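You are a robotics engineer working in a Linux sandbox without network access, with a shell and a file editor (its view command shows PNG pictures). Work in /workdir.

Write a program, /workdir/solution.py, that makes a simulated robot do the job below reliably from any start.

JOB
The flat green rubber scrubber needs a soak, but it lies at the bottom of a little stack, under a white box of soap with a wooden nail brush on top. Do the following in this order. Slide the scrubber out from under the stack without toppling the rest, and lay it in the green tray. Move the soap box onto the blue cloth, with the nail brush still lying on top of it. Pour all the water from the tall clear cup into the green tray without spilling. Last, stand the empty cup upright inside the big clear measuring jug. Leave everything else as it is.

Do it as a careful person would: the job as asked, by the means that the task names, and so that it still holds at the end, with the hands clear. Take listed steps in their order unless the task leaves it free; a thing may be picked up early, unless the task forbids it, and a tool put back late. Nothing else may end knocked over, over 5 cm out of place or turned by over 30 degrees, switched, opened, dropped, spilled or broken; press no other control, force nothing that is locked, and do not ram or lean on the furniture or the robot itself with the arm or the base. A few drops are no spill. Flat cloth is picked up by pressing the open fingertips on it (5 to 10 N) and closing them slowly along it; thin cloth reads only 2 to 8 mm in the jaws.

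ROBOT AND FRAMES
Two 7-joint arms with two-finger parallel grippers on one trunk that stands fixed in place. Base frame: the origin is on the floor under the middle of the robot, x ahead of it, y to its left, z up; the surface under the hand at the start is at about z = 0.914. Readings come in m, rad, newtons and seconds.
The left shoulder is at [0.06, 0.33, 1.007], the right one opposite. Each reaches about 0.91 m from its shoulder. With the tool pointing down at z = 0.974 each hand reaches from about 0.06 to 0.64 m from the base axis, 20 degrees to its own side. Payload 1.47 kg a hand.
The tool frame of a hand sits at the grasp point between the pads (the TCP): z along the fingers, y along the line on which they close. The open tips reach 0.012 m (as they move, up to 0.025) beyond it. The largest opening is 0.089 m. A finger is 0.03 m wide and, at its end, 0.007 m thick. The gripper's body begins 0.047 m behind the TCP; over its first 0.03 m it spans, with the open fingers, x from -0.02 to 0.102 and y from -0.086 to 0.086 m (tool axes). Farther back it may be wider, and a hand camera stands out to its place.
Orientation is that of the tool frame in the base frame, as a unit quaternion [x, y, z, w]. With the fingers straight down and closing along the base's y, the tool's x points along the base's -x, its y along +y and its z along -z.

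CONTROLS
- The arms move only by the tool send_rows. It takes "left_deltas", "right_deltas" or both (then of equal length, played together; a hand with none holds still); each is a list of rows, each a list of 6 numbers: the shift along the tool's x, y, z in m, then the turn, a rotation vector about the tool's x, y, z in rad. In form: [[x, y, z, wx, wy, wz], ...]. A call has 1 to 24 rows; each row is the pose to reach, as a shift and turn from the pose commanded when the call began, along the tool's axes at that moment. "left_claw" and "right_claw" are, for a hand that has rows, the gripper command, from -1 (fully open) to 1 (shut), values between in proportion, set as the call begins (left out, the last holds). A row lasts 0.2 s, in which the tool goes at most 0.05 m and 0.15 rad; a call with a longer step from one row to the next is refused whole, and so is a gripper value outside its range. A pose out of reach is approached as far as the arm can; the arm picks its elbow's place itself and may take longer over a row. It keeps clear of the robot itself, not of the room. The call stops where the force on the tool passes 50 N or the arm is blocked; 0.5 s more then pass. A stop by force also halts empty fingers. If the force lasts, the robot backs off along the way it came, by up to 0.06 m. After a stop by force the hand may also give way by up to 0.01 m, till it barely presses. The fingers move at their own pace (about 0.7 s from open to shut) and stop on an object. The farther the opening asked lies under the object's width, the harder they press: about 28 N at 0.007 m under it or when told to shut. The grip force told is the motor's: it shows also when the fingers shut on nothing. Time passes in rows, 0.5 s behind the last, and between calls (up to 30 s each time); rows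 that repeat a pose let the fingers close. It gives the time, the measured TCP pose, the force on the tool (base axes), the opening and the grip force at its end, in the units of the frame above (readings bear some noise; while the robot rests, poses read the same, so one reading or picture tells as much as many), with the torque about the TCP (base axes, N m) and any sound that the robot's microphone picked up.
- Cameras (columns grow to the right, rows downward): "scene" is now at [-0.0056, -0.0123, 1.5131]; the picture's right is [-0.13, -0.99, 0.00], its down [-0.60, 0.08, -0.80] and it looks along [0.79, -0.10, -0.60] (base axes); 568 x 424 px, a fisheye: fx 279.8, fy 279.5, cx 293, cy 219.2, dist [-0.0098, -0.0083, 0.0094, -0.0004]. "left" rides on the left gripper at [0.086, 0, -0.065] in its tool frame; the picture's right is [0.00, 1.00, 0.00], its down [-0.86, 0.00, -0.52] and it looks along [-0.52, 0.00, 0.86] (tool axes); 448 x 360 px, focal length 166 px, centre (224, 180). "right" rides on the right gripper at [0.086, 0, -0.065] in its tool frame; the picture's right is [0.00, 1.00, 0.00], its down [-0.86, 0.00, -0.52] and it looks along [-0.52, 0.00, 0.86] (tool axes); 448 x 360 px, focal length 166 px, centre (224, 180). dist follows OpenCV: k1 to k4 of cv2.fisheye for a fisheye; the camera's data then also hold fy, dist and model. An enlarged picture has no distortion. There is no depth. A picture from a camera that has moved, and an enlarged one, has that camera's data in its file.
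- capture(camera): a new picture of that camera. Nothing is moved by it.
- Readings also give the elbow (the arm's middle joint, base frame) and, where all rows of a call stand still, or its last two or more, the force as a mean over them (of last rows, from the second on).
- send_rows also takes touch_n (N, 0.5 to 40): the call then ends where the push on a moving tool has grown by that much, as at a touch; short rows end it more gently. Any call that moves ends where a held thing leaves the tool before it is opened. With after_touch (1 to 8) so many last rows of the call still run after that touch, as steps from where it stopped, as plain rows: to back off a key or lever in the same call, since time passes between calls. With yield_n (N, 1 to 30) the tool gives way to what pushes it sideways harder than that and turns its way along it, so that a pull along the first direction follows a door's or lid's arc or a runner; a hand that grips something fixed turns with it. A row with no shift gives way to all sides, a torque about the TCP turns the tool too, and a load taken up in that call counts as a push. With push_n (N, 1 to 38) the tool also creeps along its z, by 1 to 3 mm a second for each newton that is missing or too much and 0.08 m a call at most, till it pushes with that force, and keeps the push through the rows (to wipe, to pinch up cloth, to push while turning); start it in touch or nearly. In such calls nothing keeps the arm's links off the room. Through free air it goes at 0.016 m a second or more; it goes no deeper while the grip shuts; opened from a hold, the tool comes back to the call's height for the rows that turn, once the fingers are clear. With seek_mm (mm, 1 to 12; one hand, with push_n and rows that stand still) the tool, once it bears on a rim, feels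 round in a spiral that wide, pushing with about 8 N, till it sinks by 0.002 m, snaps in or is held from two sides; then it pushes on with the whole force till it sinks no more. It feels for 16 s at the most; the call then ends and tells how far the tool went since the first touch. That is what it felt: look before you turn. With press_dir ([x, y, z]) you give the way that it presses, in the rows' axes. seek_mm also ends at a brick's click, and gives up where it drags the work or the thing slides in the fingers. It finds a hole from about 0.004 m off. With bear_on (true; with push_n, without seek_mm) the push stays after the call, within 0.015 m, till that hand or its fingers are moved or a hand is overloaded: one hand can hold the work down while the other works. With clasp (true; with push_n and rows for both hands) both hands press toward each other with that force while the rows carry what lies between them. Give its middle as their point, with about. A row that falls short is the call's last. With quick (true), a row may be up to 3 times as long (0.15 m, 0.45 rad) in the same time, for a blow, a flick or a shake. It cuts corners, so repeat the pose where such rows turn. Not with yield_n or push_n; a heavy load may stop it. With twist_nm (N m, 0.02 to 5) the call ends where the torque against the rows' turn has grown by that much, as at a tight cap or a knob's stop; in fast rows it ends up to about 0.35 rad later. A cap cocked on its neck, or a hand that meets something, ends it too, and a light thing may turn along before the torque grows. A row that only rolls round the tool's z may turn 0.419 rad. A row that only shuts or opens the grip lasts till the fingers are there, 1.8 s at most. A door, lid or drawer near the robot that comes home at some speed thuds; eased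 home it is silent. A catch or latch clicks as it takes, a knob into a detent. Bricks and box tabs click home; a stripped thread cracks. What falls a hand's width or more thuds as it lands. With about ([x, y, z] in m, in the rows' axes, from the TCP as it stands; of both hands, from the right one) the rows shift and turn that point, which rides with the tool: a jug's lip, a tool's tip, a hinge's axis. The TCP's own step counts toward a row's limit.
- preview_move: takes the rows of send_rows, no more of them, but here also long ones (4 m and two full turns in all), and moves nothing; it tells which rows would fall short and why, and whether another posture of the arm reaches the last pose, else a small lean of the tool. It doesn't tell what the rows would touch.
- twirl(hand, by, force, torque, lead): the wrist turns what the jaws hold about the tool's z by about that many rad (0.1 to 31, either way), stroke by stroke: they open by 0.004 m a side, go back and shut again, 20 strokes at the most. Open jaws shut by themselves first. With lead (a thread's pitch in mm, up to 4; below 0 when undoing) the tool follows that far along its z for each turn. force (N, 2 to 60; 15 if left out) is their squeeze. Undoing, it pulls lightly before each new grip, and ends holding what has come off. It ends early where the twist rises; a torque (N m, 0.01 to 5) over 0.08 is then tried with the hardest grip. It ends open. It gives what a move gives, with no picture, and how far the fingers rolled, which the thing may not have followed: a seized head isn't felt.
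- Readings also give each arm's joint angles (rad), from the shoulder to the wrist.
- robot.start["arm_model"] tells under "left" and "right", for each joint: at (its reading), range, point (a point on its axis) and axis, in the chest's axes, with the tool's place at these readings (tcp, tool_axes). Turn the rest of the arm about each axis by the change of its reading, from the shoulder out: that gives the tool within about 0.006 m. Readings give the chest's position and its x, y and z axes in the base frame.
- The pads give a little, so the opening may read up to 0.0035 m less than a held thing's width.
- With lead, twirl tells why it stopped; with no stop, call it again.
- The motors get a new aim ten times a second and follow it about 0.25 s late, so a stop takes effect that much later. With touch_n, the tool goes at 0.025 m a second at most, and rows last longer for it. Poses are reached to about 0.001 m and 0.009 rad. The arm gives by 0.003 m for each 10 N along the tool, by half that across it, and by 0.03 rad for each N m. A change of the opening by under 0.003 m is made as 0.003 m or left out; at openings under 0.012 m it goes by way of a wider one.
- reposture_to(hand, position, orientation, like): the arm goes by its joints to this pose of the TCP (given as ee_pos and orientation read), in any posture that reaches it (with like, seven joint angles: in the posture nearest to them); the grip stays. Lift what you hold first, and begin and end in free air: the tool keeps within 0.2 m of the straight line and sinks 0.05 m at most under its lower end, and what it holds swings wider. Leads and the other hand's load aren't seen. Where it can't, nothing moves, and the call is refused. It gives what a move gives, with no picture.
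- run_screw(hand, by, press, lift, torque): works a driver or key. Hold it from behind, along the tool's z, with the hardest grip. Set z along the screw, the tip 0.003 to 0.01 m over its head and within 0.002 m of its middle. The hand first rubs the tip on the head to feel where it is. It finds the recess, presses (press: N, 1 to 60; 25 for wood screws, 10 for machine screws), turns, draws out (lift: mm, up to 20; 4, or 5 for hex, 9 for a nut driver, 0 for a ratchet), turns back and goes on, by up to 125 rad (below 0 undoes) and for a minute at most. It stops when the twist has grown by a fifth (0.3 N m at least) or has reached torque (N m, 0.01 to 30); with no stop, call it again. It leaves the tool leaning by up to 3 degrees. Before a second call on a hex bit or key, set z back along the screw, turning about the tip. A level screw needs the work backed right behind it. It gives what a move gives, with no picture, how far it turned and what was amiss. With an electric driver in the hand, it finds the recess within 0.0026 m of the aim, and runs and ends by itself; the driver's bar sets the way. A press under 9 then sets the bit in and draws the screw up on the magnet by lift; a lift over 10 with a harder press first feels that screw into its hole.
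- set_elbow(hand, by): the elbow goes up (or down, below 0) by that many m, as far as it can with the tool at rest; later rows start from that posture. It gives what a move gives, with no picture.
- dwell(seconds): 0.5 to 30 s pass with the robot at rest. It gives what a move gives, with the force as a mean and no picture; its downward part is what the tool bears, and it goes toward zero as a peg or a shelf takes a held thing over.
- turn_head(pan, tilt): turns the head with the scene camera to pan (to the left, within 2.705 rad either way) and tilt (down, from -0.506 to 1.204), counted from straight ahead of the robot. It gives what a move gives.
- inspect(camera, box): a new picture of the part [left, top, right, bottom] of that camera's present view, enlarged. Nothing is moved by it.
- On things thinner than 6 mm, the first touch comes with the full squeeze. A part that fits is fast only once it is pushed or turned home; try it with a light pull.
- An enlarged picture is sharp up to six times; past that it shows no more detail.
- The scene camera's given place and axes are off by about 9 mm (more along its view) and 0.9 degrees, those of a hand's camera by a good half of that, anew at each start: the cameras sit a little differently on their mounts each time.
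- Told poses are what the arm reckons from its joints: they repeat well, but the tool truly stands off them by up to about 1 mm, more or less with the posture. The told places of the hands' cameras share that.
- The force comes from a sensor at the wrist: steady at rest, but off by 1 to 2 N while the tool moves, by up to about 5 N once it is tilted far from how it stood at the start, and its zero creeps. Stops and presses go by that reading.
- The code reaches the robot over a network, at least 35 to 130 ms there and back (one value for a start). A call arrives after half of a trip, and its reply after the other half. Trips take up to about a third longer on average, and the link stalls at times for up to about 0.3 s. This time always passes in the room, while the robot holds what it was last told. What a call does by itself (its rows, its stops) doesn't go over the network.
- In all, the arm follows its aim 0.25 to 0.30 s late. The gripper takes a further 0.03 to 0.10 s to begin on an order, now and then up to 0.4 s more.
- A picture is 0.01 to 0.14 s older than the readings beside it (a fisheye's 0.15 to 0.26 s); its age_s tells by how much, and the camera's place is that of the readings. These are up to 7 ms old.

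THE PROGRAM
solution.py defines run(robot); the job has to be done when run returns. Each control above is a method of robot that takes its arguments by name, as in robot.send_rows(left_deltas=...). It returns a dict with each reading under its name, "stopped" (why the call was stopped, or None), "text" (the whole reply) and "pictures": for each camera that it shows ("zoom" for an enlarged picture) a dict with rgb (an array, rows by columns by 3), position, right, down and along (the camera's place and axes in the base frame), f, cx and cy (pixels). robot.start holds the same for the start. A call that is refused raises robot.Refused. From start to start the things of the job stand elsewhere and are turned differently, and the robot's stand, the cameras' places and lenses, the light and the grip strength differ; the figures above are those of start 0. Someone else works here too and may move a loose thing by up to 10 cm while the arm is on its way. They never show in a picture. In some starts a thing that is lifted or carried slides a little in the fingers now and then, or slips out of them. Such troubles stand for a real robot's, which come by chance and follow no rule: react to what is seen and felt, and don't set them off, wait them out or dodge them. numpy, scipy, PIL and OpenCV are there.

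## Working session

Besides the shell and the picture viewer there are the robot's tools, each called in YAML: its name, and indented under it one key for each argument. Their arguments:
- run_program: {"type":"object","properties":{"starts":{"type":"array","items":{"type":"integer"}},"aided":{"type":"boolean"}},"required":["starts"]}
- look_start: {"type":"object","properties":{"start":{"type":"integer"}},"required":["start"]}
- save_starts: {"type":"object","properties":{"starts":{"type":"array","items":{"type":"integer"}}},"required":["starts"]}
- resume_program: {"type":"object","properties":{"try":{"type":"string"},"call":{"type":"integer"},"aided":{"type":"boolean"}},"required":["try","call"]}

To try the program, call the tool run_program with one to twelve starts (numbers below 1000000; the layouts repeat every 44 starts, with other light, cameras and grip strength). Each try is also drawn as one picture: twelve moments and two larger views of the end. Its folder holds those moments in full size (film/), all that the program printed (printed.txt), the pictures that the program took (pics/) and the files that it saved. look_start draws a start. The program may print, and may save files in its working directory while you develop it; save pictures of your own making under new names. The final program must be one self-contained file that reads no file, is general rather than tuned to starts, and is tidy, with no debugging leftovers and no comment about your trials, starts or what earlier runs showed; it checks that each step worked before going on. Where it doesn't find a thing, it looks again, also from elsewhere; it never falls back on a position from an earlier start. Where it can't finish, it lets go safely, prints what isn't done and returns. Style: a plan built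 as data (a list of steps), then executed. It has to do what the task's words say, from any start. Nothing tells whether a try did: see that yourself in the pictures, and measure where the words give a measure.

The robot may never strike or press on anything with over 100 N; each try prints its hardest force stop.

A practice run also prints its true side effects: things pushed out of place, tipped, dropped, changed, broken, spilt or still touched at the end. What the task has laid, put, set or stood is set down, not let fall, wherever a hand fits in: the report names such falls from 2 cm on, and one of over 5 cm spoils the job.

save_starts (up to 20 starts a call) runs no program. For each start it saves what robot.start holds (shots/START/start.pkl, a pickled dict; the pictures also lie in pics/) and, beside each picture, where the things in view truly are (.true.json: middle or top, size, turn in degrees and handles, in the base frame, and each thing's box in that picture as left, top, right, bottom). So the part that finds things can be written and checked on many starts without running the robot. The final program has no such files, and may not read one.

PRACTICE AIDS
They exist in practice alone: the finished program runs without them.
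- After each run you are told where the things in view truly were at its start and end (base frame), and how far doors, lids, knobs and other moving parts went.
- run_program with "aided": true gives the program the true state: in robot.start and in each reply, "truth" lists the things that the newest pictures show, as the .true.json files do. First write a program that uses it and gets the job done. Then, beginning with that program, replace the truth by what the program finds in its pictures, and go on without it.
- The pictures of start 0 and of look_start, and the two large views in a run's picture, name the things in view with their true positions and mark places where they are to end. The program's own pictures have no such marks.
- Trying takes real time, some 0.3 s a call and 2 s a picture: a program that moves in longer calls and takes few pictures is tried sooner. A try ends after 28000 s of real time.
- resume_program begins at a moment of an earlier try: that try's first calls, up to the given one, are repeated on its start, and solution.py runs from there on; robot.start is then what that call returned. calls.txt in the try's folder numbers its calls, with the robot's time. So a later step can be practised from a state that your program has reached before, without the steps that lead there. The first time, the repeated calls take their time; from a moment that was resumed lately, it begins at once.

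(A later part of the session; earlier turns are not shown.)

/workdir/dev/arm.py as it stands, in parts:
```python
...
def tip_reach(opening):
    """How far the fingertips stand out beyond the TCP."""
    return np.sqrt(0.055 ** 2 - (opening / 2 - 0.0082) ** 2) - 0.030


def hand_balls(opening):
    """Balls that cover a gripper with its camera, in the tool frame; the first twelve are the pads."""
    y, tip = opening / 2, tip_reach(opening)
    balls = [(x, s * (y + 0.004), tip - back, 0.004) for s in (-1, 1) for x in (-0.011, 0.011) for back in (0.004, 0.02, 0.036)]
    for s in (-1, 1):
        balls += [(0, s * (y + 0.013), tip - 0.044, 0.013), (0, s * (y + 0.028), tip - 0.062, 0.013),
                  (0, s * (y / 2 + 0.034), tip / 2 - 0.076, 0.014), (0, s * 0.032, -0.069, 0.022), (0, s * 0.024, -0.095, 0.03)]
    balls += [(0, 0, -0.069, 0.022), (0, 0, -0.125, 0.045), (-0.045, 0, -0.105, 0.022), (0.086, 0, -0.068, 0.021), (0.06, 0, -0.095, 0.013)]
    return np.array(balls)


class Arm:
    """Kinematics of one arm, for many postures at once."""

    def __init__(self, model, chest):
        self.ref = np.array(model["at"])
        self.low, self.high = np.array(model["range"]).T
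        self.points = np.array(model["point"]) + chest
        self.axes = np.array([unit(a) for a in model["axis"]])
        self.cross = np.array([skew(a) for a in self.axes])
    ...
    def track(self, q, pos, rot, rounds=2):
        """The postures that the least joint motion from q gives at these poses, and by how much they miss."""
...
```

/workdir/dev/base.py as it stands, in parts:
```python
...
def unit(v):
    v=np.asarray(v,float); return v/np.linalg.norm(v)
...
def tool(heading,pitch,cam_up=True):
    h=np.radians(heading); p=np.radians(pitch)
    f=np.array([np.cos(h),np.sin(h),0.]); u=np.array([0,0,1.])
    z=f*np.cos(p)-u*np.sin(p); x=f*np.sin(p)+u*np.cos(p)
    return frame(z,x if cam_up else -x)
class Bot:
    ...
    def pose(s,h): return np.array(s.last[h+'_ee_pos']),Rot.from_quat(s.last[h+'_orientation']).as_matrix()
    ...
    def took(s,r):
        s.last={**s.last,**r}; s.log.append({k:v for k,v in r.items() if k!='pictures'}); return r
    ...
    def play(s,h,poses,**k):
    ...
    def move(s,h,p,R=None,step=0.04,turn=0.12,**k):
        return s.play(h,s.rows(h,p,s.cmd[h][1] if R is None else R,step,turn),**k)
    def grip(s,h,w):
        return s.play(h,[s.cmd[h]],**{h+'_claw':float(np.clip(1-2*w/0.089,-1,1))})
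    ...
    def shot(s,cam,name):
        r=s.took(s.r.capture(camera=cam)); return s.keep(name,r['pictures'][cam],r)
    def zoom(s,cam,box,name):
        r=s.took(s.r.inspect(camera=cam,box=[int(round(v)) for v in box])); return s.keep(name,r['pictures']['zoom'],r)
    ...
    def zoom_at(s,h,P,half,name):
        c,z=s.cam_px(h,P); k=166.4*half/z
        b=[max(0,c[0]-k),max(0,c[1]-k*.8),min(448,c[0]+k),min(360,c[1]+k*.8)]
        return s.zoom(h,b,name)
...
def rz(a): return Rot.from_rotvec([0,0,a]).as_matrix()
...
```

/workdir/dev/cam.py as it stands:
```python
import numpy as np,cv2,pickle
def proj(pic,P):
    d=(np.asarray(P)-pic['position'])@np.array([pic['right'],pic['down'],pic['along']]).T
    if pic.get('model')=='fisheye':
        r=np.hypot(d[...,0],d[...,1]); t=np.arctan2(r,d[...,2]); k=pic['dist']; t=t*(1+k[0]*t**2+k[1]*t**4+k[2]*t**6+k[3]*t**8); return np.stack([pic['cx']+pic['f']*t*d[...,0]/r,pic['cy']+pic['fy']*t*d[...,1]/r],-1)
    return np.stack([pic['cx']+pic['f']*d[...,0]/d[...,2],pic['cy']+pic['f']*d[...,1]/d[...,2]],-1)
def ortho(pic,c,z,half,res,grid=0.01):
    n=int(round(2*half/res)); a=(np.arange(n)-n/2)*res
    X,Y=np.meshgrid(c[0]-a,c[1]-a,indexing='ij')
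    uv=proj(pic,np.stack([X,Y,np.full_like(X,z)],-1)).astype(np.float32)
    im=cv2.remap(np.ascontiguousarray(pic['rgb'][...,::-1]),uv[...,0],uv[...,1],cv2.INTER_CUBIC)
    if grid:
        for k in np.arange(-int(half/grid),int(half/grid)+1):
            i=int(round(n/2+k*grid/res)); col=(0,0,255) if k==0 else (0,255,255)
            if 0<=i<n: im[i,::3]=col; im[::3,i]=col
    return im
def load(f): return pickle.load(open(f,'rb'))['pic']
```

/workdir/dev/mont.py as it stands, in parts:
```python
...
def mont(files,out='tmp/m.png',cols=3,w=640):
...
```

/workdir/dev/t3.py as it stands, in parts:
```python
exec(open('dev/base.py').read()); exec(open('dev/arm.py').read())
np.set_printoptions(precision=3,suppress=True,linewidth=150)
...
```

resume_program:
  try: "006_start0"
  call: 23
  aided: true

```text
start 0: the program ran to its end; ended at 113 s after 64 calls; force stops 0; side effects: none; picture: runs/007_start0/film.png
truly, at the start (base frame, m): silicone scrubber middle [0.5, -0.149, 0.921], turned -90.0 degrees; peg tray top [0.452, 0.092, 0.918], turned 169.0 degrees; soap box middle [0.509, -0.155, 0.944], turned -90.0 degrees; face cloth middle [0.731, 0.078, 0.917], its own corners [[0.596, 0.216, 0.918], [0.593, -0.046, 0.917], [0.858, -0.054, 0.916], [0.862, 0.209, 0.919]], 100% lying open; tall plastic cup middle [0.511, 0.435, 0.987], turned 37.0 degrees; peg tray middle [0.452, 0.092, 0.934], turned 169.0 degrees; jug top [0.486, -0.468, 0.918], turned -70.0 degrees; nail brush middle [0.509, -0.155, 0.978], turned -90.0 degrees; striped sport socks middle [0.66, -0.15, 0.941]; striped sport socks middle [0.65, -0.27, 0.941]; measuring jug middle [0.491, -0.482, 0.986], turned -70.0 degrees
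truly, at the end (base frame, m): silicone scrubber middle [0.458, -0.152, 0.921], turned -88.0 degrees; peg tray top [0.452, 0.092, 0.918], turned 169.0 degrees; soap box middle [0.731, 0.078, 0.936], turned -20.0 degrees; face cloth middle [0.732, 0.078, 0.917], its own corners [[0.596, 0.216, 0.918], [0.593, -0.046, 0.917], [0.858, -0.054, 0.916], [0.862, 0.209, 0.919]], 100% lying open; tall plastic cup middle [0.511, 0.435, 0.987], turned 37.0 degrees; peg tray middle [0.452, 0.092, 0.934], turned 169.0 degrees; jug top [0.486, -0.468, 0.918], turned -70.0 degrees; striped sport socks middle [0.66, -0.15, 0.941]; top drawer middle [0.544, -0.22, 0.769], slid to 0.0 (shut 0.0, open 0.42); striped sport socks middle [0.65, -0.27, 0.941]; measuring jug middle [0.491, -0.482, 0.986], turned -70.0 degrees; sink stopper middle [0.62, 0.28, 0.928], turned -90.0 degrees; sponge middle [0.66, 0.4, 0.93]; nail brush middle [0.73, 0.078, 0.97], turned -20.0 degrees; worn sponge middle [0.624, -0.505, 0.925]; scrubbing brush middle [0.79, 0.383, 0.956], turned -82.0 degrees
truly, parts that move: top drawer slides from 0 (shut) to 420 (open) mm: 0 at the start, 0 to 0 on the way, 0 at the end; kitchen scale tare button slides from 0 (shut) to 2 (open) mm: -0 at the start, -0 to -0 on the way, -0 at the end; spray bottle trigger turns from 0 (shut) to 20 (open) degrees: -0 at the start, -0 to -0 on the way, -0 at the end; tumble dryer program dial turns from 0 (shut) to 315 (open) degrees: 0 at the start, 0 to 0 on the way, 0 at the end; middle drawer slides from 0 (shut) to 420 (open) mm: 0 at the start, 0 to 0 on the way, 0 at the end
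err [ 0.1 -0.7  1.4] F [0.1, 0.1, -0.2] w 0.0887 0.0 q [0.398, -0.171, 0.049, 2.175, 0.005, 1.136, -2.705]
     >> ([0.475, -0.148, 0.921], -90.0, 0)
front -0.033
right t 94.7 at [0.4362, -0.1469, 0.9642] err [0.2 0.1 1.2] F [0.0, 0.1, 0.1] w 0.0887 0.0 q [0.401, -0.164, 0.052, 2.227, 0.005, 1.079, -2.7]
right t 96.7 at [0.4363, -0.1468, 0.9335] err [0.3 0.2 0.5] F [-0.1, 0.0, 0.1] w 0.0887 0.0 q [0.401, -0.129, 0.052, 2.283, 0.003, 0.99, -2.698]
right t 98.0 at [0.4364, -0.147, 0.9349] err [0.4 0.  1.9] F [-0.3, 0.0, 3.1] w 0.0695 28.1 q [0.401, -0.133, 0.052, 2.283, 0.002, 0.991, -2.698]
right t 99.2 at [0.4364, -0.1469, 0.9349] err [0.4 0.1 1.9] F [-1.2, 0.0, 3.4] w 0.0695 27.7 q [0.401, -0.133, 0.052, 2.281, 0.002, 0.991, -2.697]
     >> ([0.476, -0.149, 0.921], -89.0, 0)
right t 101.1 at [0.4267, -0.1472, 0.9353] err [ 0.7 -0.2  2.3] F [1.5, 0.0, 3.3] w 0.0684 27.4 q [0.405, -0.162, 0.056, 2.313, 0.007, 0.99, -2.691]
     >> ([0.467, -0.149, 0.921], -88.0, 0)
right t 102.3 at [0.4258, -0.1472, 0.9335] err [-0.2 -0.2  0.5] F [0.4, 0.0, 0.0] w 0.0887 0.1 q [0.405, -0.162, 0.058, 2.318, 0.007, 0.986, -2.691]
right t 103.3 at [0.4256, -0.1468, 0.9834] err [-0.4  0.2  0.4] F [0.1, 0.2, -0.1] w 0.0887 0.1 q [0.407, -0.215, 0.056, 2.22, 0.009, 1.134, -2.691]
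     >> ([0.467, -0.149, 0.921], -88.0, 0)
front -0.037
right t 104.2 at [0.4243, -0.1496, 0.9638] err [ 0.3 -0.1  0.8] F [0.3, 0.1, 0.1] w 0.0887 0.1 q [0.408, -0.204, 0.051, 2.269, 0.009, 1.077, -2.723]
right t 106.3 at [0.4244, -0.1496, 0.9337] err [ 0.4 -0.1  0.7] F [0.1, 0.0, 0.0] w 0.0887 0.1 q [0.408, -0.171, 0.051, 2.327, 0.007, 0.986, -2.721]
right t 107.3 at [0.4248, -0.1494, 0.9354] err [0.8 0.1 2.4] F [-0.1, -0.1, 2.4] w 0.068 27.6 q [0.408, -0.173, 0.049, 2.323, 0.007, 0.988, -2.731]
right t 108.5 at [0.4248, -0.1494, 0.9354] err [0.8 0.1 2.4] F [0.6, 0.2, 2.8] w 0.068 27.5 q [0.408, -0.175, 0.051, 2.325, 0.007, 0.988, -2.73]
     >> ([0.468, -0.151, 0.921], -88.0, 0)
right t 110.5 at [0.4145, -0.1502, 0.9353] err [ 0.5 -0.3  2.3] F [1.0, -0.3, 2.9] w 0.0676 28.2 q [0.414, -0.204, 0.054, 2.354, 0.01, 0.99, -2.723]
     >> ([0.458, -0.152, 0.921], -88.0, 0)
right t 111.9 at [0.4139, -0.1502, 0.9338] err [-0.1 -0.3  0.8] F [0.2, 0.2, 0.0] w 0.0883 0.1 q [0.414, -0.204, 0.056, 2.358, 0.01, 0.984, -2.721]
right t 112.9 at [0.4139, -0.1502, 0.9839] err [-0.1 -0.3  0.9] F [-0.1, 0.2, -0.1] w 0.0883 0.1 q [0.415, -0.255, 0.052, 2.26, 0.012, 1.134, -2.723]
     >> ([0.458, -0.152, 0.921], -88.0, 0)
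```

```bash
cd /workdir; cut -c1-115 runs/007_start0/printed.txt | head -48
```

```text
right t 39.7 at [0.4194, -0.1511, 1.1004] err [-0.6 -1.1  0.4] F [-0.5, 0.2, -0.4] w 0.0887 0.1 q [0.079, -0.422, 0
right t 43.2 at [0.4502, -0.1505, 1.0512] err [ 0.2 -0.5  1.2] F [-0.1, 0.1, -0.1] w 0.0887 0.1 q [0.281, -0.173, 0
right t 46.8 at [0.4504, -0.1508, 1.051] err [ 0.4 -0.8  1. ] F [0.0, -0.1, 0.0] w 0.0887 0.1 q [0.396, -0.171, 0.0
right t 48.2 at [0.4506, -0.151, 1.0511] err [ 0.6 -1.   1.1] F [0.0, 0.3, -0.1] w 0.0 19.4 q [0.396, -0.171, 0.03,
     >> ([0.501, -0.149, 0.921], -90.0, 0)
right t 49.5 at [0.4818, -0.1697, 0.9602] err [ 0.8 -0.7  1.2] F [-0.2, 0.3, 0.3] w 0.0 20.5 q [0.367, -0.052, -0.0
STOP stopped in row 6 (right hand): the force on the tool changed by as much as was asked; the commanded pose now l
right t 51.5 at [0.4817, -0.1698, 0.9519] err [ 0.7 -0.8  2.9] F [-0.3, 0.0, 0.2] w 0.0 20.0 q [0.367, -0.045, -0.0
right t 53.4 at [0.4818, -0.1699, 0.9516] err [ 0.1 -0.1 -0.3] F [-1.5, -0.5, 3.4] w 0.0 22.2 q [0.367, -0.045, -0.
right t 55.2 at [0.4767, -0.1699, 0.9516] err [ 0.  -0.1 -0.3] F [1.1, 0.1, 1.5] w 0.0 21.6 q [0.368, -0.063, -0.00
right t 57.0 at [0.4722, -0.1691, 0.9515] err [ 0.5  0.7 -0.4] F [0.5, -0.6, 2.4] w 0.0 20.9 q [0.37, -0.073, 0.002
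right t 58.8 at [0.467, -0.1693, 0.9517] err [ 0.3  0.5 -0.2] F [-2.4, -1.5, 7.3] w 0.0 22.0 q [0.372, -0.091, 0.00
right t 59.6 at [0.466, -0.1697, 0.9804] err [-0.7  0.1 -1.5] F [0.0, 0.1, -0.1] w 0.0 19.7 q [0.37, -0.119, 0.003,
right t 60.7 at [0.4365, -0.1697, 1.0102] err [ 0.5  0.  -0.2] F [-0.4, -0.2, -0.3] w 0.0 19.9 q [0.382, -0.23, 0.0
     >> ([0.498, -0.148, 0.921], -90.0, 0)
right t 62.0 at [0.4788, -0.1685, 0.9592] err [ 0.8 -0.5  0.2] F [-0.4, 0.3, -0.4] w 0.0 20.0 q [0.368, -0.059, 0.0
STOP stopped in row 6 (right hand): the force on the tool changed by as much as was asked; the commanded pose now l
right t 64.0 at [0.4789, -0.1683, 0.9519] err [ 0.9 -0.3  2.9] F [-0.3, 0.0, 0.6] w 0.0 19.9 q [0.368, -0.052, 0.00
right t 65.8 at [0.4793, -0.168, 0.9516] err [ 0.4  0.3 -0.3] F [-1.9, 0.2, 7.1] w 0.0 22.1 q [0.368, -0.052, 0.002
right t 67.6 at [0.4739, -0.1679, 0.9514] err [ 0.   0.4 -0.5] F [-0.6, -1.0, 5.9] w 0.0 21.9 q [0.37, -0.068, 0.00
right t 69.5 at [0.4689, -0.168, 0.9515] err [ 0.   0.3 -0.4] F [-0.7, -0.8, 7.2] w 0.0 21.9 q [0.372, -0.082, 0.00
right t 71.3 at [0.4654, -0.1679, 0.9516] err [ 1.5  0.4 -0.3] F [3.0, -1.3, 7.5] w 0.0 21.9 q [0.374, -0.094, 0.00
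right t 72.3 at [0.4638, -0.168, 0.9773] err [-0.1  0.3 -4.6] F [-0.2, 0.1, -0.2] w 0.0 19.7 q [0.374, -0.12, 0.01,
right t 73.4 at [0.4335, -0.1682, 1.0084] err [-0.3 -0.2  1.1] F [-0.2, 0.1, 0.0] w 0.0 19.8 q [0.384, -0.237, 0.02
     >> ([0.494, -0.148, 0.921], -90.0, 0)
right t 74.9 at [0.4339, -0.1683, 1.0083] err [ 0.1 -0.3  1. ] F [0.0, 0.2, 0.1] w 0.0887 0.0 q [0.384, -0.234, 0.0
front -0.02
right t 75.9 at [0.4688, -0.1468, 0.9642] err [0.8 0.2 1.2] F [0.3, 0.2, 0.0] w 0.0887 0.1 q [0.389, -0.065, 0.031,
right t 77.9 at [0.4682, -0.1469, 0.9336] err [0.2 0.1 0.6] F [-0.1, -0.1, 0.4] w 0.0887 0.1 q [0.389, -0.035, 0.03
right t 79.2 at [0.4684, -0.1469, 0.9354] err [0.4 0.1 2.4] F [-0.2, 0.1, 2.7] w 0.0735 28.0 q [0.389, -0.037, 0.03
right t 80.4 at [0.4685, -0.1469, 0.9354] err [0.5 0.1 2.4] F [-0.3, 0.0, 2.6] w 0.0735 28.2 q [0.389, -0.037, 0.03
     >> ([0.494, -0.147, 0.921], -90.0, 0)
right t 82.3 at [0.4583, -0.1472, 0.9352] err [ 0.3 -0.2  2.2] F [0.9, 0.1, 2.5] w 0.0735 28.1 q [0.393, -0.066, 0.
     >> ([0.484, -0.148, 0.921], -90.0, 0)
right t 83.4 at [0.4582, -0.1473, 0.9332] err [ 0.2 -0.3  0.2] F [-0.3, 0.1, -0.1] w 0.0887 0.0 q [0.393, -0.066, 0
right t 84.5 at [0.4571, -0.1469, 0.984] err [-0.9  0.1  1. ] F [-0.1, 0.3, -0.1] w 0.0887 0.0 q [0.391, -0.117, 0.
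     >> ([0.484, -0.148, 0.921], -90.0, 0)
front -0.028
right t 85.4 at [0.4505, -0.1473, 0.9638] err [ 0.5 -0.3  0.8] F [-0.3, 0.2, 0.1] w 0.0887 0.0 q [0.394, -0.12, 0.0
right t 87.4 at [0.4503, -0.1471, 0.9333] err [ 0.3 -0.1  0.3] F [0.1, 0.0, 0.0] w 0.0887 0.1 q [0.394, -0.089, 0.0
right t 88.5 at [0.4503, -0.1468, 0.9346] err [0.3 0.2 1.6] F [0.1, 0.1, 1.6] w 0.0716 27.7 q [0.394, -0.089, 0.045
right t 89.7 at [0.4503, -0.1469, 0.9346] err [0.3 0.1 1.6] F [0.7, 0.4, 1.8] w 0.0716 28.4 q [0.394, -0.089, 0.045
     >> ([0.485, -0.148, 0.921], -90.0, 0)
right t 91.6 at [0.4408, -0.1471, 0.9346] err [ 0.8 -0.1  1.6] F [1.7, 0.5, 2.6] w 0.0716 28.3 q [0.398, -0.12, 0.0
     >> ([0.475, -0.148, 0.921], -90.0, 0)
right t 92.8 at [0.4403, -0.1472, 0.9337] err [ 0.3 -0.2  0.7] F [0.1, 0.0, 0.2] w 0.0887 0.1 q [0.398, -0.119, 0.0
right t 93.8 at [0.4401, -0.1477, 0.9844] err [ 0.1 -0.7  1.4] F [0.1, 0.1, -0.2] w 0.0887 0.0 q [0.398, -0.171, 0.
     >> ([0.475, -0.148, 0.921], -90.0, 0)
```

```bash
cd /workdir; cat > dev/t4.py <<'E'
import sys; sys.path.insert(0,'dev')
from cam import *; from mont import mont
from scipy.spatial.transform import Rotation as Rot
out=[]
for n,ax in (('i_grip89',1),('i_grip62',1),('j_gripside',0)):
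    d=pickle.load(open(f'runs/003_start0/{n}.pkl','rb')); p=np.array(d['r']['right_ee_pos']); R=Rot.from_quat(d['r']['right_orientation']).as_matrix()
    res=0.0004; a=(np.arange(600)-300)*res; z=np.arange(600)*res-0.2
    Z,A=np.meshgrid(z,a,indexing='ij'); P=p+A[...,None]*R[:,ax]+Z[...,None]*R[:,2]
    uv=proj(d['pic'],P).astype(np.float32); im=cv2.remap(np.ascontiguousarray(d['pic']['rgb'][...,::-1]),uv[...,0],uv[...,1],cv2.INTER_CUBIC)
    im=(255*(im/255.)**0.6).astype(np.uint8)
    for k in range(0,600,50): im[k,::3]=(0,0,255) if k==500 else (0,255,255); im[::3,k]=(0,0,255) if k==300 else (0,255,255)
    out.append(im)
mont(out,'tmp/m.png',3,600)
E
python3 dev/t4.py
```

```text
(no output)
```

View /workdir/tmp/m.png

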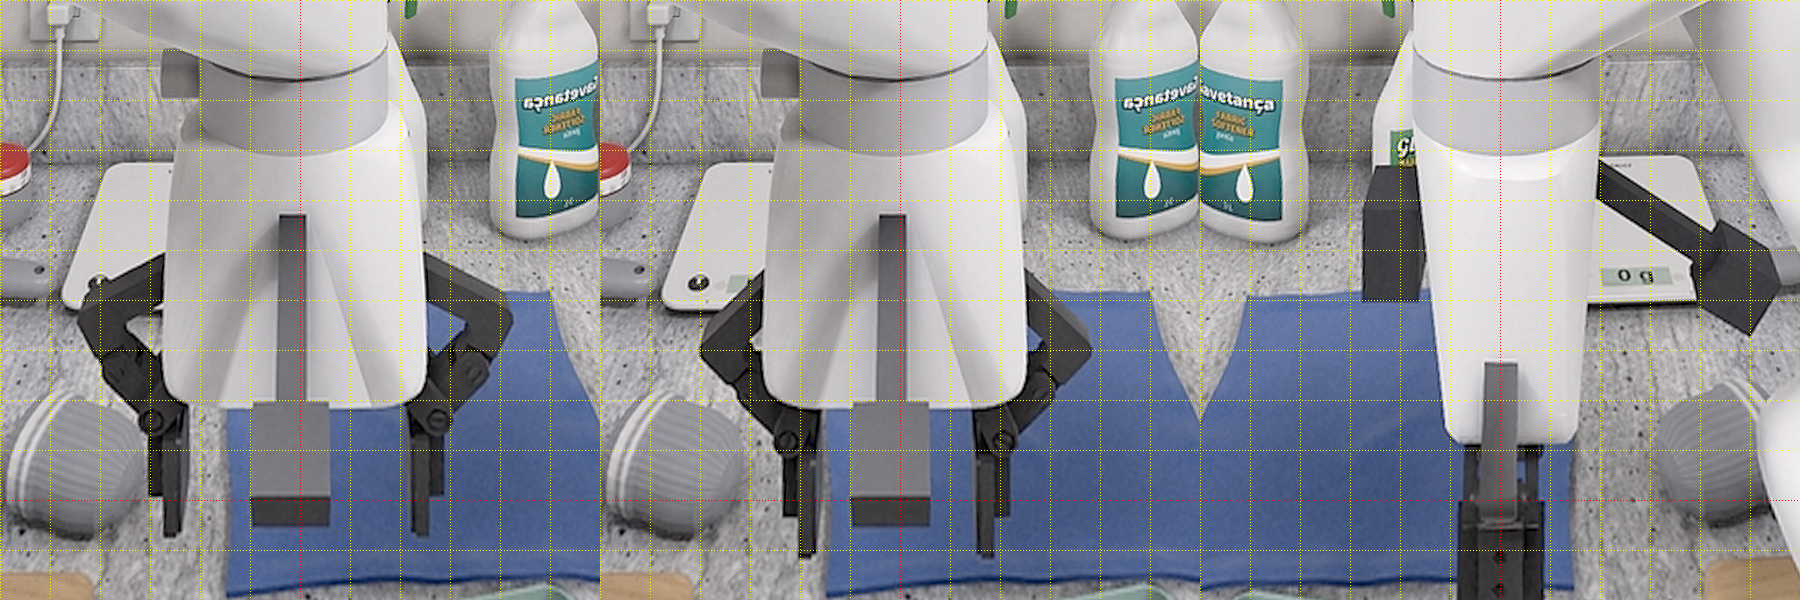

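```bash
cd /workdir; python3 - <<'E'
s=open('dev/arm.py').read()
a=s.index('def hand_balls'); b=s.index('class Arm')
s=s[:a]+'''def hand_balls(opening):
    """Balls that cover a gripper with its camera, in the tool frame; the first PAD_BALLS of them are the pads."""
    y, tip = opening / 2, tip_reach(opening)
    sides = (-1, 1)
    balls = [(x, s * (y + 0.0035), tip - back, 0.0035) for s in sides for x in (-0.0125, 0, 0.0125) for back in (0.003, 0.012)]
    balls += [(x, s * (y + 0.007), tip - back, 0.007) for s in sides for x in (-0.009, 0.009) for back in (0.022, 0.034)]
    for s in sides:
        balls += [(x, s * (y + 0.01), tip - 0.046, 0.009) for x in (-0.007, 0.007)]
        balls += [(0, s * (y + 0.024), tip - 0.063, 0.011), (0, s * (0.046 + 0.68 * y), 1.4 * tip - 0.09, 0.011),
                  (0, s * (0.04 + 0.45 * y), 0.7 * tip - 0.093, 0.011), (0, s * 0.026, -0.08, 0.029), (0, s * 0.02, -0.113, 0.035)]
        balls += [(x, s * out, -0.059, 0.012) for x in (-0.012, 0.012) for out in (0.012, 0.041)]
    balls += [(0, 0, -0.155, 0.05), (-0.04, 0, -0.105, 0.026), (0.094, 0, -0.085, 0.022), (0.06, 0, -0.115, 0.011)]
    return np.array(balls)


PAD_BALLS = 20


'''+s[b:]
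open('dev/arm.py','w').write(s)
E
cat > dev/t5.py <<'E'
exec(open('dev/base.py').read()); exec(open('dev/arm.py').read())
import itertools
def hb(p,R,w):
    b=hand_balls(w); b=np.vstack([b,[[0,0,-0.2,0.045],[0,0,-0.25,0.045]]]); return b[:,:3]@R.T+p,b[:,3]
def boxd(P,c,R,h):
    d=np.abs((P-c)@R)-h; return np.linalg.norm(np.maximum(d,0),axis=-1)+np.minimum(d.max(-1),0)
res=[]
for s,psi,pl,lean,yaw,Xf in itertools.product((0,0.005,0.01,0.015,0.02,0.025,0.03),(0,10,20),(30,40,50,60),(0,10,20),(-10,0,10),(-0.036,-0.032,-0.028)):
    Rb=rz(np.radians(-psi)); cb=np.array([s,0,0])
    RL=Rb@tool(-90,pl)
    # deepest grasp with lowest pad corner 2mm over the box foot
    tipc=np.array([0,{30:0.018,40:0.018,50:0.018,60:0.018}[pl],0.016+0.015*np.cos(np.radians(pl))+0.002])
    pL=cb+Rb@tipc-RL[:,2]*0.020
    RR=rz(np.radians(yaw))@tool(0,90-lean,False)
    # front pad corner of the right finger at Xf
    cor=np.array([-0.015,0,0.018])
    mid=np.array([0,0.008,0]); 
    pR=-RR@cor; pR[2]=0.002+(RR@[0,0,-0.018])[2]+0.015*np.sin(np.radians(lean))
    pR[:2]+=np.array([Xf,-0.03])+(rz(np.radians(yaw))@[0,0.037,0])[:2]
    A,ra=hb(pL,RL,0.062); m=[]
    for w in (0.089,0.068):
        B,rb=hb(pR,RR,w)
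        d=(np.linalg.norm(A[:,None]-B[None],axis=2)-ra[:,None]-rb[None]).min()
        db=min((boxd(B,cb+[0,0,0.03],Rb,[0.031,0.046,0.017])-rb).min(),(boxd(B,cb+[0,0,0.064],Rb,[0.018,0.0475,0.017])-rb).min())
        m.append((d,db))
    m=np.min(m,0)
    dl=(boxd(A,cb+[0,0,0.064],Rb,[0.018,0.0475,0.017])-ra).min()
    res.append((s,psi,pl,lean,yaw,Xf,*m,dl,(A[:,2]-ra)[20:].min(),(B[:,2]-rb)[20:].min()))
res=np.array(res); np.set_printoptions(precision=3,suppress=True,linewidth=150)
for s in np.unique(res[:,0]):
  for psi in (0,10,20):
    r=res[(res[:,0]==s)&(res[:,1]==psi)&(res[:,7]>0.002)]
    if len(r): print(r[np.argsort(-r[:,6])[:2]])
E
python3 dev/t5.py
```

```text
[[ 0.     0.    30.    20.    10.    -0.036  0.008  0.005  0.013  0.033  0.038]
 [ 0.     0.    40.    20.    10.    -0.036  0.007  0.005  0.013  0.045  0.038]]
[[ 0.005  0.    30.    20.    10.    -0.036  0.012  0.01   0.013  0.033  0.038]
 [ 0.005  0.    40.    20.    10.    -0.036  0.011  0.01   0.013  0.045  0.038]]
[[ 0.005 10.    50.    20.    10.    -0.036  0.023  0.003  0.007  0.049  0.038]
 [ 0.005 10.    40.    20.    10.    -0.036  0.023  0.003  0.013  0.045  0.038]]
[[ 0.01   0.    30.    20.    10.    -0.036  0.016  0.015  0.013  0.033  0.038]
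 [ 0.01   0.    40.    20.    10.    -0.036  0.015  0.015  0.013  0.045  0.038]]
[[ 0.01  10.    50.    20.    10.    -0.036  0.028  0.008  0.007  0.049  0.038]
 [ 0.01  10.    40.    20.    10.    -0.036  0.027  0.008  0.013  0.045  0.038]]
[[ 0.01  20.    30.    10.    10.    -0.036  0.034  0.002  0.013  0.033  0.039]
 [ 0.01  20.    40.    10.    10.    -0.036  0.03   0.002  0.013  0.045  0.039]]
[[ 0.015  0.    30.    20.    10.    -0.036  0.021  0.02   0.013  0.033  0.038]
 [ 0.015  0.    40.    20.    10.    -0.036  0.02   0.02   0.013  0.045  0.038]]
[[ 0.015 10.    50.    20.    10.    -0.036  0.032  0.013  0.007  0.049  0.038]
 [ 0.015 10.    40.    20.    10.    -0.036  0.032  0.013  0.013  0.045  0.038]]
[[ 0.015 20.    50.    20.    10.    -0.036  0.039  0.006  0.007  0.049  0.038]
 [ 0.015 20.    30.    10.    10.    -0.036  0.039  0.006  0.013  0.033  0.039]]
[[ 0.02   0.    40.    20.    10.    -0.036  0.025  0.025  0.013  0.045  0.038]
 [ 0.02   0.    30.    20.    10.    -0.036  0.025  0.025  0.013  0.033  0.038]]
[[ 0.02  10.    50.    20.    10.    -0.036  0.037  0.018  0.007  0.049  0.038]
 [ 0.02  10.    40.    20.    10.    -0.036  0.037  0.018  0.013  0.045  0.038]]
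[[ 0.02  20.    50.    20.    10.    -0.036  0.044  0.011  0.007  0.049  0.038]
 [ 0.02  20.    30.    10.    10.    -0.036  0.043  0.011  0.013  0.033  0.039]]
[[ 0.025  0.    30.    20.    10.    -0.036  0.029  0.03   0.013  0.033  0.038]
 [ 0.025  0.    40.    20.    10.    -0.036  0.029  0.03   0.013  0.045  0.038]]
[[ 0.025 10.    40.    20.    10.    -0.036  0.041  0.023  0.013  0.045  0.038]
 [ 0.025 10.    30.    20.    10.    -0.036  0.041  0.023  0.013  0.033  0.038]]
[[ 0.025 20.    50.    20.    10.    -0.036  0.048  0.016  0.007  0.049  0.038]
 [ 0.025 20.    30.    10.    10.    -0.036  0.048  0.016  0.013  0.033  0.039]]
[[ 0.03   0.    30.    20.    10.    -0.036  0.033  0.035  0.013  0.033  0.038]
 [ 0.03   0.    40.    20.    10.    -0.036  0.033  0.035  0.013  0.045  0.038]]
[[ 0.03  10.    40.    20.    10.    -0.036  0.046  0.028  0.013  0.045  0.038]
 [ 0.03  10.    30.    20.    10.    -0.036  0.045  0.028  0.013  0.033  0.038]]
[[ 0.03  20.    30.    10.    10.    -0.036  0.053  0.021  0.013  0.033  0.039]
 [ 0.03  20.    40.    20.    10.    -0.036  0.053  0.021  0.013  0.045  0.038]]
```

```bash
cd /workdir; cat > dev/x6.py <<'E'
TOP=0.914
def cup_pose(R_grip,heading_change,roll,lip,height):
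    """tool pose with the cup rolled about the tool z and its lowest lip point at lip"""
    R=rz(heading_change)@R_grip@rz(roll); axis=R@(R_grip.T@[0,0,1.])
    side=rz(heading_change)@R_grip@[0,np.sign(roll) or 1,0]
    low=unit(-np.array([0,0,1.])+axis*axis[2]+1e-3*side)
    return np.asarray(lip)-low*0.037-axis*(0.145-height),R,np.degrees(np.arccos(axis[2]))
def run(robot):
    b=Bot(robot); st=robot.start
    arms={h:Arm(st['arm_model'][h],np.array(st['chest position'])) for h in('left','right')}
    b.took(robot.turn_head(pan=0.2,tilt=0.85))
    cup=np.array([0.511,0.435,TOP]); tray=np.array([0.452,0.092,TOP]); jug=np.array([0.486,-0.468,TOP]); H=0.085
    R=tool(-20,25); g=cup+[0,0,H]-R[:,2]*0.008
    b.move('left',g-R[:,2]*0.09+[0,0,0.12],R); b.shot('left','a0'); b.move('left',g-R[:,2]*0.09,R); b.shot('left','a1'); b.move('left',g,R,step=0.02); b.shot('left','a2')
    b.grip('left',0.05); print(robot.dwell(seconds=1)['left_force']); b.shot('left','a3')
    b.move('left',g+[0,0,0.06],step=0.01); print(robot.dwell(seconds=2)['left_force'])
    dh=np.radians(-45)
    def at(roll,lipz):
        p,Rr,t=cup_pose(R,dh,np.radians(roll),tray+[0,0,lipz],H); return (p-Rr[:,2]*0.008,Rr),t
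    (p,Rr),t=at(0.1,0.2); b.move('left',p,Rr,step=0.02); print(robot.dwell(seconds=2)['left_force']); b.shot('left','a4')
    zs=lambda r:np.interp(r,[0,50,80,100,150],[0.2,0.15,0.105,0.085,0.075])
    prev=0
    for end in (55,70,80,90,100,120,140):
        b.play('left',[at(r,zs(r))[0] for r in np.arange(prev,end+0.1,2.5 if end>55 else 5)[1:]]); prev=end; print('roll',end,'tilt',at(end,0)[1], b.last['text'][-300:] if end==80 else '')
        b.zoom('scene',[220,130,400,310],'p%d'%end); b.shot('left','q%d'%end)
    robot.dwell(seconds=2)
    b.play('left',[at(r,zs(r))[0] for r in np.arange(140,0,-7)[1:]]+[at(0.1,0.2)[0]]); print(robot.dwell(seconds=2)['left_force']); b.shot('left','a5'); b.zoom('scene',[220,130,400,310],'a6')
    spot=np.array([0.45,-0.1,TOP]); Rs=rz(np.radians(-30))@R; g2=spot+[0,0,H]-Rs[:,2]*0.008
    b.move('left',g2+[0,0,0.06],Rs); b.move('left',g2+[0,0,0.008]); b.move('left',g2-[0,0,0.006],step=0.002,touch_n=3); b.grip('left',0.089)
    b.move('left',g2-Rs[:,2]*0.09,step=0.02); b.shot('left','a7'); b.zoom_at('left',spot+[0,0,0.07],0.12,'a7z'); b.move('left',g2-Rs[:,2]*0.09+[0,0,0.15]); b.move('left',[0.45,0.3,1.22],tool(0,60))
    Rt=tool(0,90); b.move('right',spot+[-0.05,0,0.25],tool(0,70)); b.zoom_at('right',spot+[0,0,0.1],0.09,'b0z'); b.move('right',spot+[0,0,0.2],Rt); b.zoom_at('right',spot+[0,0,0.1],0.09,'b1z'); b.shot('right','b1')
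    b.move('right',spot+[0,0,0.135],step=0.005,touch_n=3); b.grip('right',0.06); b.shot('right','b2')
    b.move('right',spot+[0,0,0.31],step=0.02); b.move('right',jug+[0,0,0.31]); b.shot('right','b3'); b.move('right',jug+[0,0,0.17],step=0.02); b.shot('right','b4')
    b.move('right',jug+[0,0,0.13],step=0.003,touch_n=3); b.grip('right',0.083); b.shot('right','b5'); b.move('right',jug+[0,0,0.25],step=0.02); b.shot('right','b6');  b.zoom_at('right',jug+[0,0,0.1],0.11,'b6z')
E
cat > dev/fake.py <<'E'
exec(open('solution.py').read())
class Fake:
    def __init__(s,st,q):
        s.arms={h:Arm(st['arm_model'][h],np.array(st['chest position'])) for h in('left','right')}; s.q={h:np.array(q[h]) for h in q}; s.start={**st,**s.read()}
    def read(s):
        r={'stopped':None,'time':0,'text':'','pictures':{k:{'rgb':np.zeros((4,4,3),np.uint8)} for k in('left','right','scene','zoom')}}
        for h in s.q:
            p,R=s.arms[h].pose(s.q[h][None]); r.update({h+'_ee_pos':list(map(float,p[0].round(4))),h+'_orientation':Rot.from_matrix(R[0]).as_quat(),h+'_force':0,h+'_grip_width':0,h+'_grip_force':0,h+'_joint angles':list(map(float,s.q[h].round(2)))})
        return r
    def send_rows(s,**k):
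        for h in s.q:
            if h+'_deltas' in k:
                p,R=s.arms[h].pose(s.q[h][None]); low=9
                for row in k[h+'_deltas']:
                    q,e=s.arms[h].track(s.q[h][None],p+R[0]@row[:3],R@Rot.from_rotvec(row[3:]).as_matrix(),4); s.q[h]=q[0]
                    c,r=s.arms[h].balls(q,0.07); low=min(low,(c[0,:,2]-r)[c[0,:,0]>0.25].min()-0.914)
                print('low %.3f'%low,end=' ')
        return s.read()
    def __getattr__(s,n): return lambda **k:s.read()
Bot.keep=lambda *a:None
st=pickle.load(open('shots/0/start.pkl','rb'))
run(Fake(st,{'left':[0.01,-0.621,0.059,2.065,0.0,1.176,0.066],'right':[0.031,-0.621,0.044,2.063,-0.01,1.176,0.075]}))
E
cat dev/base.py dev/arm.py dev/x6.py > solution.py; python3 dev/fake.py | cut -c1-170
```

```text
low 0.225 left t 0 at [0.4275, 0.4654, 1.1605] err [-0.   0.   0.1] F 0 w 0 0 q [0.29, -1.11, -0.72, 2.62, 0.11, 0.55, -0.84]
low 0.105 left t 0 at [0.4275, 0.4654, 1.0405] err [-0.   0.   0.1] F 0 w 0 0 q [0.32, -1.13, -0.99, 2.86, 0.06, 0.3, -1.06]
low 0.067 left t 0 at [0.5042, 0.4375, 1.0024] err [0. 0. 0.] F 0 w 0 0 q [0.78, -0.95, -1.21, 2.79, 0.11, -0.06, -1.1]
low 0.067 left t 0 at [0.5042, 0.4375, 1.0024] err [0. 0. 0.] F 0 w 0 0 q [0.78, -0.95, -1.21, 2.79, 0.11, -0.06, -1.1]
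0
low 0.076 left t 0 at [0.5042, 0.4375, 1.0624] err [0. 0. 0.] F 0 w 0 0 q [0.65, -0.92, -1.0, 2.72, 0.14, 0.09, -0.98]
0
low 0.122 left t 0 at [0.4825, 0.1143, 1.0575] err [-0.1  0.1  0.1] F 0 w 0 0 q [1.47, -0.92, -1.1, 2.63, 0.18, 0.16, -1.1]
0
low 0.090 left t 0 at [0.5169, 0.1138, 1.049] err [-0.  0.  0.] F 0 w 0 0 q [1.64, -0.99, -1.31, 2.53, -0.25, 0.16, -1.78]
roll 55 tilt 49.478124275848955 
low 0.082 left t 0 at [0.5185, 0.109, 1.0427] err [0. 0. 0.] F 0 w 0 0 q [1.68, -1.01, -1.35, 2.52, -0.37, 0.14, -1.96]
roll 70 tilt 62.64260875919548 
low 0.078 left t 0 at [0.5173, 0.1052, 1.0382] err [-0.1  0.1  0.1] F 0 w 0 0 q [1.7, -1.03, -1.38, 2.52, -0.45, 0.13, -2.07]
roll 80 tilt 71.26208477360609 
low 0.077 left t 0 at [0.5145, 0.101, 1.0381] err [-0.1  0.   0. ] F 0 w 0 0 q [1.71, -1.03, -1.39, 2.52, -0.53, 0.13, -2.18]
roll 90 tilt 79.71141486323748 
low 0.077 left t 0 at [0.5102, 0.0968, 1.0372] err [-0.   0.1  0. ] F 0 w 0 0 q [1.72, -1.04, -1.4, 2.53, -0.61, 0.12, -2.28]
roll 100 tilt 87.93847375361214 
low 0.079 left t 0 at [0.4978, 0.089, 1.0484] err [0.  0.1 0.1] F 0 w 0 0 q [1.71, -1.06, -1.37, 2.53, -0.75, 0.14, -2.48]
roll 120 tilt 103.42019173650297 
low 0.089 left t 0 at [0.4826, 0.0835, 1.0545] err [0.  0.1 0. ] F 0 w 0 0 q [1.69, -1.09, -1.34, 2.55, -0.89, 0.16, -2.68]
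roll 140 tilt 116.78333883548804 
low 0.077 left t 0 at [0.4825, 0.1143, 1.0575] err [-0.1  0.1  0.1] F 0 w 0 0 q [1.47, -0.92, -1.1, 2.63, 0.18, 0.16, -1.1]
0
low 0.123 left t 0 at [0.4453, -0.0944, 1.0624] err [-0.  0.  0.] F 0 w 0 0 q [2.19, -0.22, -1.2, 2.45, 0.5, -0.44, -0.59]
low 0.075 left t 0 at [0.4453, -0.0944, 1.0104] err [-0.  0.  0.] F 0 w 0 0 q [2.71, -0.25, -1.76, 2.51, 0.29, -0.6, -0.44]
low 0.061 left t 0 at [0.4453, -0.0944, 0.9964] err [-0.  0.  0.] F 0 w 0 0 q [2.81, -0.3, -1.85, 2.51, 0.31, -0.65, -0.48]
low 0.061 left t 0 at [0.4453, -0.0944, 0.9964] err [-0.  0.  0.] F 0 w 0 0 q [2.81, -0.3, -1.85, 2.51, 0.31, -0.65, -0.48]
low 0.070 left t 0 at [0.3929, -0.0319, 1.0405] err [-0.   0.1  0.1] F 0 w 0 0 q [1.74, -0.4, -0.71, 2.74, 0.56, -0.54, -0.66]
low 0.143 left t 0 at [0.3929, -0.0319, 1.1905] err [-0.   0.1  0.1] F 0 w 0 0 q [0.44, -0.59, 0.41, 2.43, 1.02, 0.2, -0.84]
low 0.257 left t 0 at [0.45, 0.3, 1.2201] err [ 0.  -0.   0.1] F 0 w 0 0 q [-0.39, -0.67, 0.3, 2.06, 0.25, 1.2, -0.14]
low 0.228 right t 0 at [0.4, -0.1, 1.164] err [ 0.  0. -0.] F 0 w 0 0 q [0.08, -0.49, 0.46, 1.99, 0.04, 1.29, 0.52]
low 0.182 right t 0 at [0.45, -0.1, 1.114] err [0. 0. 0.] F 0 w 0 0 q [0.04, -0.09, 0.47, 1.7, 0.04, 1.51, 0.5]
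low 0.117 right t 0 at [0.45, -0.1, 1.049] err [0. 0. 0.] F 0 w 0 0 q [0.04, -0.1, 0.47, 1.91, 0.05, 1.33, 0.49]
low 0.117 right t 0 at [0.45, -0.1, 1.049] err [0. 0. 0.] F 0 w 0 0 q [0.04, -0.1, 0.47, 1.91, 0.05, 1.33, 0.49]
low 0.136 right t 0 at [0.45, -0.1, 1.224] err [0. 0. 0.] F 0 w 0 0 q [0.07, 0.08, 0.5, 1.2, -0.04, 1.87, 0.56]
low 0.292 right t 0 at [0.486, -0.468, 1.224] err [ 0. -0.  0.] F 0 w 0 0 q [-0.35, 0.05, 0.04, 1.23, -0.0, 1.87, -0.31]
low 0.152 right t 0 at [0.486, -0.468, 1.084] err [0. 0. 0.] F 0 w 0 0 q [-0.35, -0.11, 0.04, 1.82, 0.0, 1.42, -0.32]
low 0.112 right t 0 at [0.486, -0.468, 1.044] err [0. 0. 0.] F 0 w 0 0 q [-0.35, -0.11, 0.04, 1.94, 0.0, 1.31, -0.32]
low 0.112 right t 0 at [0.486, -0.468, 1.044] err [0. 0. 0.] F 0 w 0 0 q [-0.35, -0.11, 0.04, 1.94, 0.0, 1.31, -0.32]
low 0.129 right t 0 at [0.486, -0.468, 1.164] err [ 0.  0. -0.] F 0 w 0 0 q [-0.35, -0.05, 0.04, 1.53, 0.0, 1.66, -0.31]
```

resume_program:
  try: "007_start0"
  call: 21
  aided: true

```text
start 0: the program ran to its end; ended at 117 s after 69 calls; force stops 0; side effects: rinse cup tipped; picture: runs/008_start0/film.png
truly, at the start (base frame, m): silicone scrubber middle [0.5, -0.149, 0.921], turned -90.0 degrees; peg tray top [0.452, 0.092, 0.918], turned 169.0 degrees; soap box middle [0.509, -0.155, 0.944], turned -90.0 degrees; face cloth middle [0.731, 0.078, 0.917], its own corners [[0.596, 0.216, 0.918], [0.593, -0.046, 0.917], [0.858, -0.054, 0.916], [0.862, 0.209, 0.919]], 100% lying open; tall plastic cup middle [0.511, 0.435, 0.987], turned 37.0 degrees; peg tray middle [0.452, 0.092, 0.934], turned 169.0 degrees; jug top [0.486, -0.468, 0.918], turned -70.0 degrees; nail brush middle [0.509, -0.155, 0.978], turned -90.0 degrees;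 striped sport socks middle [0.66, -0.15, 0.941]; striped sport socks middle [0.65, -0.27, 0.941]; measuring jug middle [0.491, -0.482, 0.986], turned -70.0 degrees
truly, at the end (base frame, m): silicone scrubber middle [0.502, -0.149, 0.921], turned -90.0 degrees; peg tray top [0.452, 0.092, 0.918], turned 169.0 degrees; soap box middle [0.729, 0.079, 0.936], turned -20.0 degrees; face cloth middle [0.731, 0.078, 0.917], its own corners [[0.596, 0.216, 0.918], [0.593, -0.046, 0.917], [0.858, -0.054, 0.916], [0.862, 0.209, 0.919]], 100% lying open; tall plastic cup middle [0.327, -0.199, 0.946], turned 71.0 degrees; peg tray middle [0.452, 0.092, 0.934], turned 169.0 degrees; jug top [0.487, -0.469, 0.918], turned -70.0 degrees; measuring jug middle [0.492, -0.483, 0.986], turned -70.0 degrees; worn sponge middle [0.624, -0.505, 0.925]; striped sport socks middle [0.65, -0.27, 0.941]; sink stopper middle [0.62, 0.28, 0.928], turned -90.0 degrees; powder scoop middle [0.77, -0.45, 0.935], turned -10.0 degrees; sponge middle [0.66, 0.4, 0.93]; tea towel middle [0.708, -0.72, 0.917], its own corners [[0.594, -0.887, 0.915], [0.599, -0.885, 0.917], [0.598, -0.878, 0.918], [0.598, -0.874, 0.92]], 27% lying open; striped sport socks middle [0.66, -0.15, 0.941]; nail brush middle [0.729, 0.079, 0.97], turned -20.0 degrees
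truly, parts that move: top drawer slides from 0 (shut) to 420 (open) mm: 0 at the start, 0 to 0 on the way, 0 at the end; kitchen scale tare button slides from 0 (shut) to 2 (open) mm: -0 at the start, -0 to -0 on the way, -0 at the end; spray bottle trigger turns from 0 (shut) to 20 (open) degrees: -0 at the start, -0 to -0 on the way, -0 at the end; tumble dryer program dial turns from 0 (shut) to 315 (open) degrees: 0 at the start, 0 to 0 on the way, 0 at the end; tumble dryer water tank slides from 0 (shut) to 200 (open) mm: 0 at the start, 0 to 0 on the way, 0 at the end; tumble dryer start button slides from 0 (shut) to 2 (open) mm: -0 at the start, -0 to -0 on the way, -0 at the end; tumble dryer power button slides from 0 (shut) to 2 (open) mm: -0 at the start, -0 to -0 on the way, -0 at the end
.6 5.8] F [-3.9, 0.3, 8.6] w 0.0669 27.3 q [1.534, 0.087, -0.799, 2.508, -0.269, -0.593, 0.225]
STOP stopped in row 3 (left hand): the force on the tool changed by as much as was asked; the commanded pose now lies on the row's line, as far along as the tool got
left t 86.3 at [0.4478, -0.094, 1.0168] err [ 2.5  0.4 20.4] F [-1.5, -1.4, -0.1] w 0.0669 28.1 q [1.531, 0.08, -0.792, 2.506, -0.264, -0.583, 0.222]
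left t 87.3 at [0.4464, -0.0942, 1.0158] err [-1.4 -0.2 -1. ] F [-1.3, -1.1, -1.7] w 0.0883 0.1 q [1.538, 0.075, -0.792, 2.508, -0.25, -0.571, 0.206]
left t 88.9 at [0.3919, -0.0319, 1.0404] err [-1.   0.1 -0. ] F [-1.5, -0.9, -2.1] w 0.0883 0.0 q [1.405, -0.335, -0.482, 2.773, 0.284, -0.497, -0.361]
left t 90.7 at [0.3925, -0.0332, 1.1906] err [-0.4 -1.2  0.2] F [-1.1, -1.4, -2.2] w 0.0883 0.0 q [0.745, -0.553, 0.131, 2.487, 0.489, 0.08, -0.433]
left t 93.9 at [0.4499, 0.2974, 1.2227] err [-0.1 -2.6  2.7] F [-0.6, -0.4, -0.8] w 0.0883 0.0 q [-0.061, -0.62, 0.11, 2.051, 0.038, 1.187, 0.037]
right t 96.0 at [0.3998, -0.0994, 1.1639] err [-0.2  0.6 -0.1] F [-0.5, 0.8, 0.4] w 0.0887 0.0 q [0.087, -0.485, 0.457, 1.984, 0.033, 1.295, 0.524]
right t 97.5 at [0.4497, -0.1004, 1.1137] err [-0.3 -0.4 -0.3] F [0.0, 0.1, -0.1] w 0.0887 0.1 q [0.047, -0.086, 0.459, 1.705, 0.035, 1.513, 0.503]
right t 101.1 at [0.4504, -0.1003, 1.0491] err [ 0.4 -0.3  0.1] F [0.2, 0.3, 0.2] w 0.0887 0.0 q [0.052, -0.103, 0.456, 1.906, 0.044, 1.326, 0.497]
right t 102.1 at [0.4503, -0.1004, 1.049] err [ 0.3 -0.4  0. ] F [0.0, 0.2, 0.2] w 0.06 0.1 q [0.052, -0.103, 0.456, 1.908, 0.044, 1.326, 0.496]
right t 104.7 at [0.4496, -0.1002, 1.2239] err [-0.4 -0.2 -0.1] F [0.3, -0.4, -0.1] w 0.06 0.1 q [0.093, 0.072, 0.478, 1.21, -0.038, 1.868, 0.559]
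right t 107.3 at [0.4854, -0.4679, 1.2248] err [-0.6  0.1  0.8] F [-0.3, -0.1, 0.0] w 0.06 0.0 q [-0.307, 0.044, -0.007, 1.232, 0.002, 1.862, -0.316]
right t 109.5 at [0.4861, -0.4683, 1.0844] err [ 0.1 -0.3  0.4] F [-0.1, 0.0, 0.3] w 0.06 0.1 q [-0.298, -0.106, -0.014, 1.824, -0.003, 1.421, -0.311]
right t 113.0 at [0.4862, -0.4684, 1.044] err [ 0.2 -0.4  0. ] F [0.2, 0.2, 0.1] w 0.06 0.0 q [-0.297, -0.108, -0.014, 1.939, -0.003, 1.307, -0.311]
right t 114.2 at [0.4862, -0.4683, 1.0438] err [ 0.2 -0.3 -0.2] F [0.0, 0.6, 0.0] w 0.0825 0.0 q [-0.297, -0.108, -0.014, 1.941, -0.003, 1.307, -0.311]
right t 116.4 at [0.4856, -0.4685, 1.164] err [-0.4 -0.5 -0. ] F [0.3, 0.0, -0.3] w 0.0828 0.0 q [-0.291, -0.054, -0.021, 1.536, -0.002, 1.656, -0.312]
```

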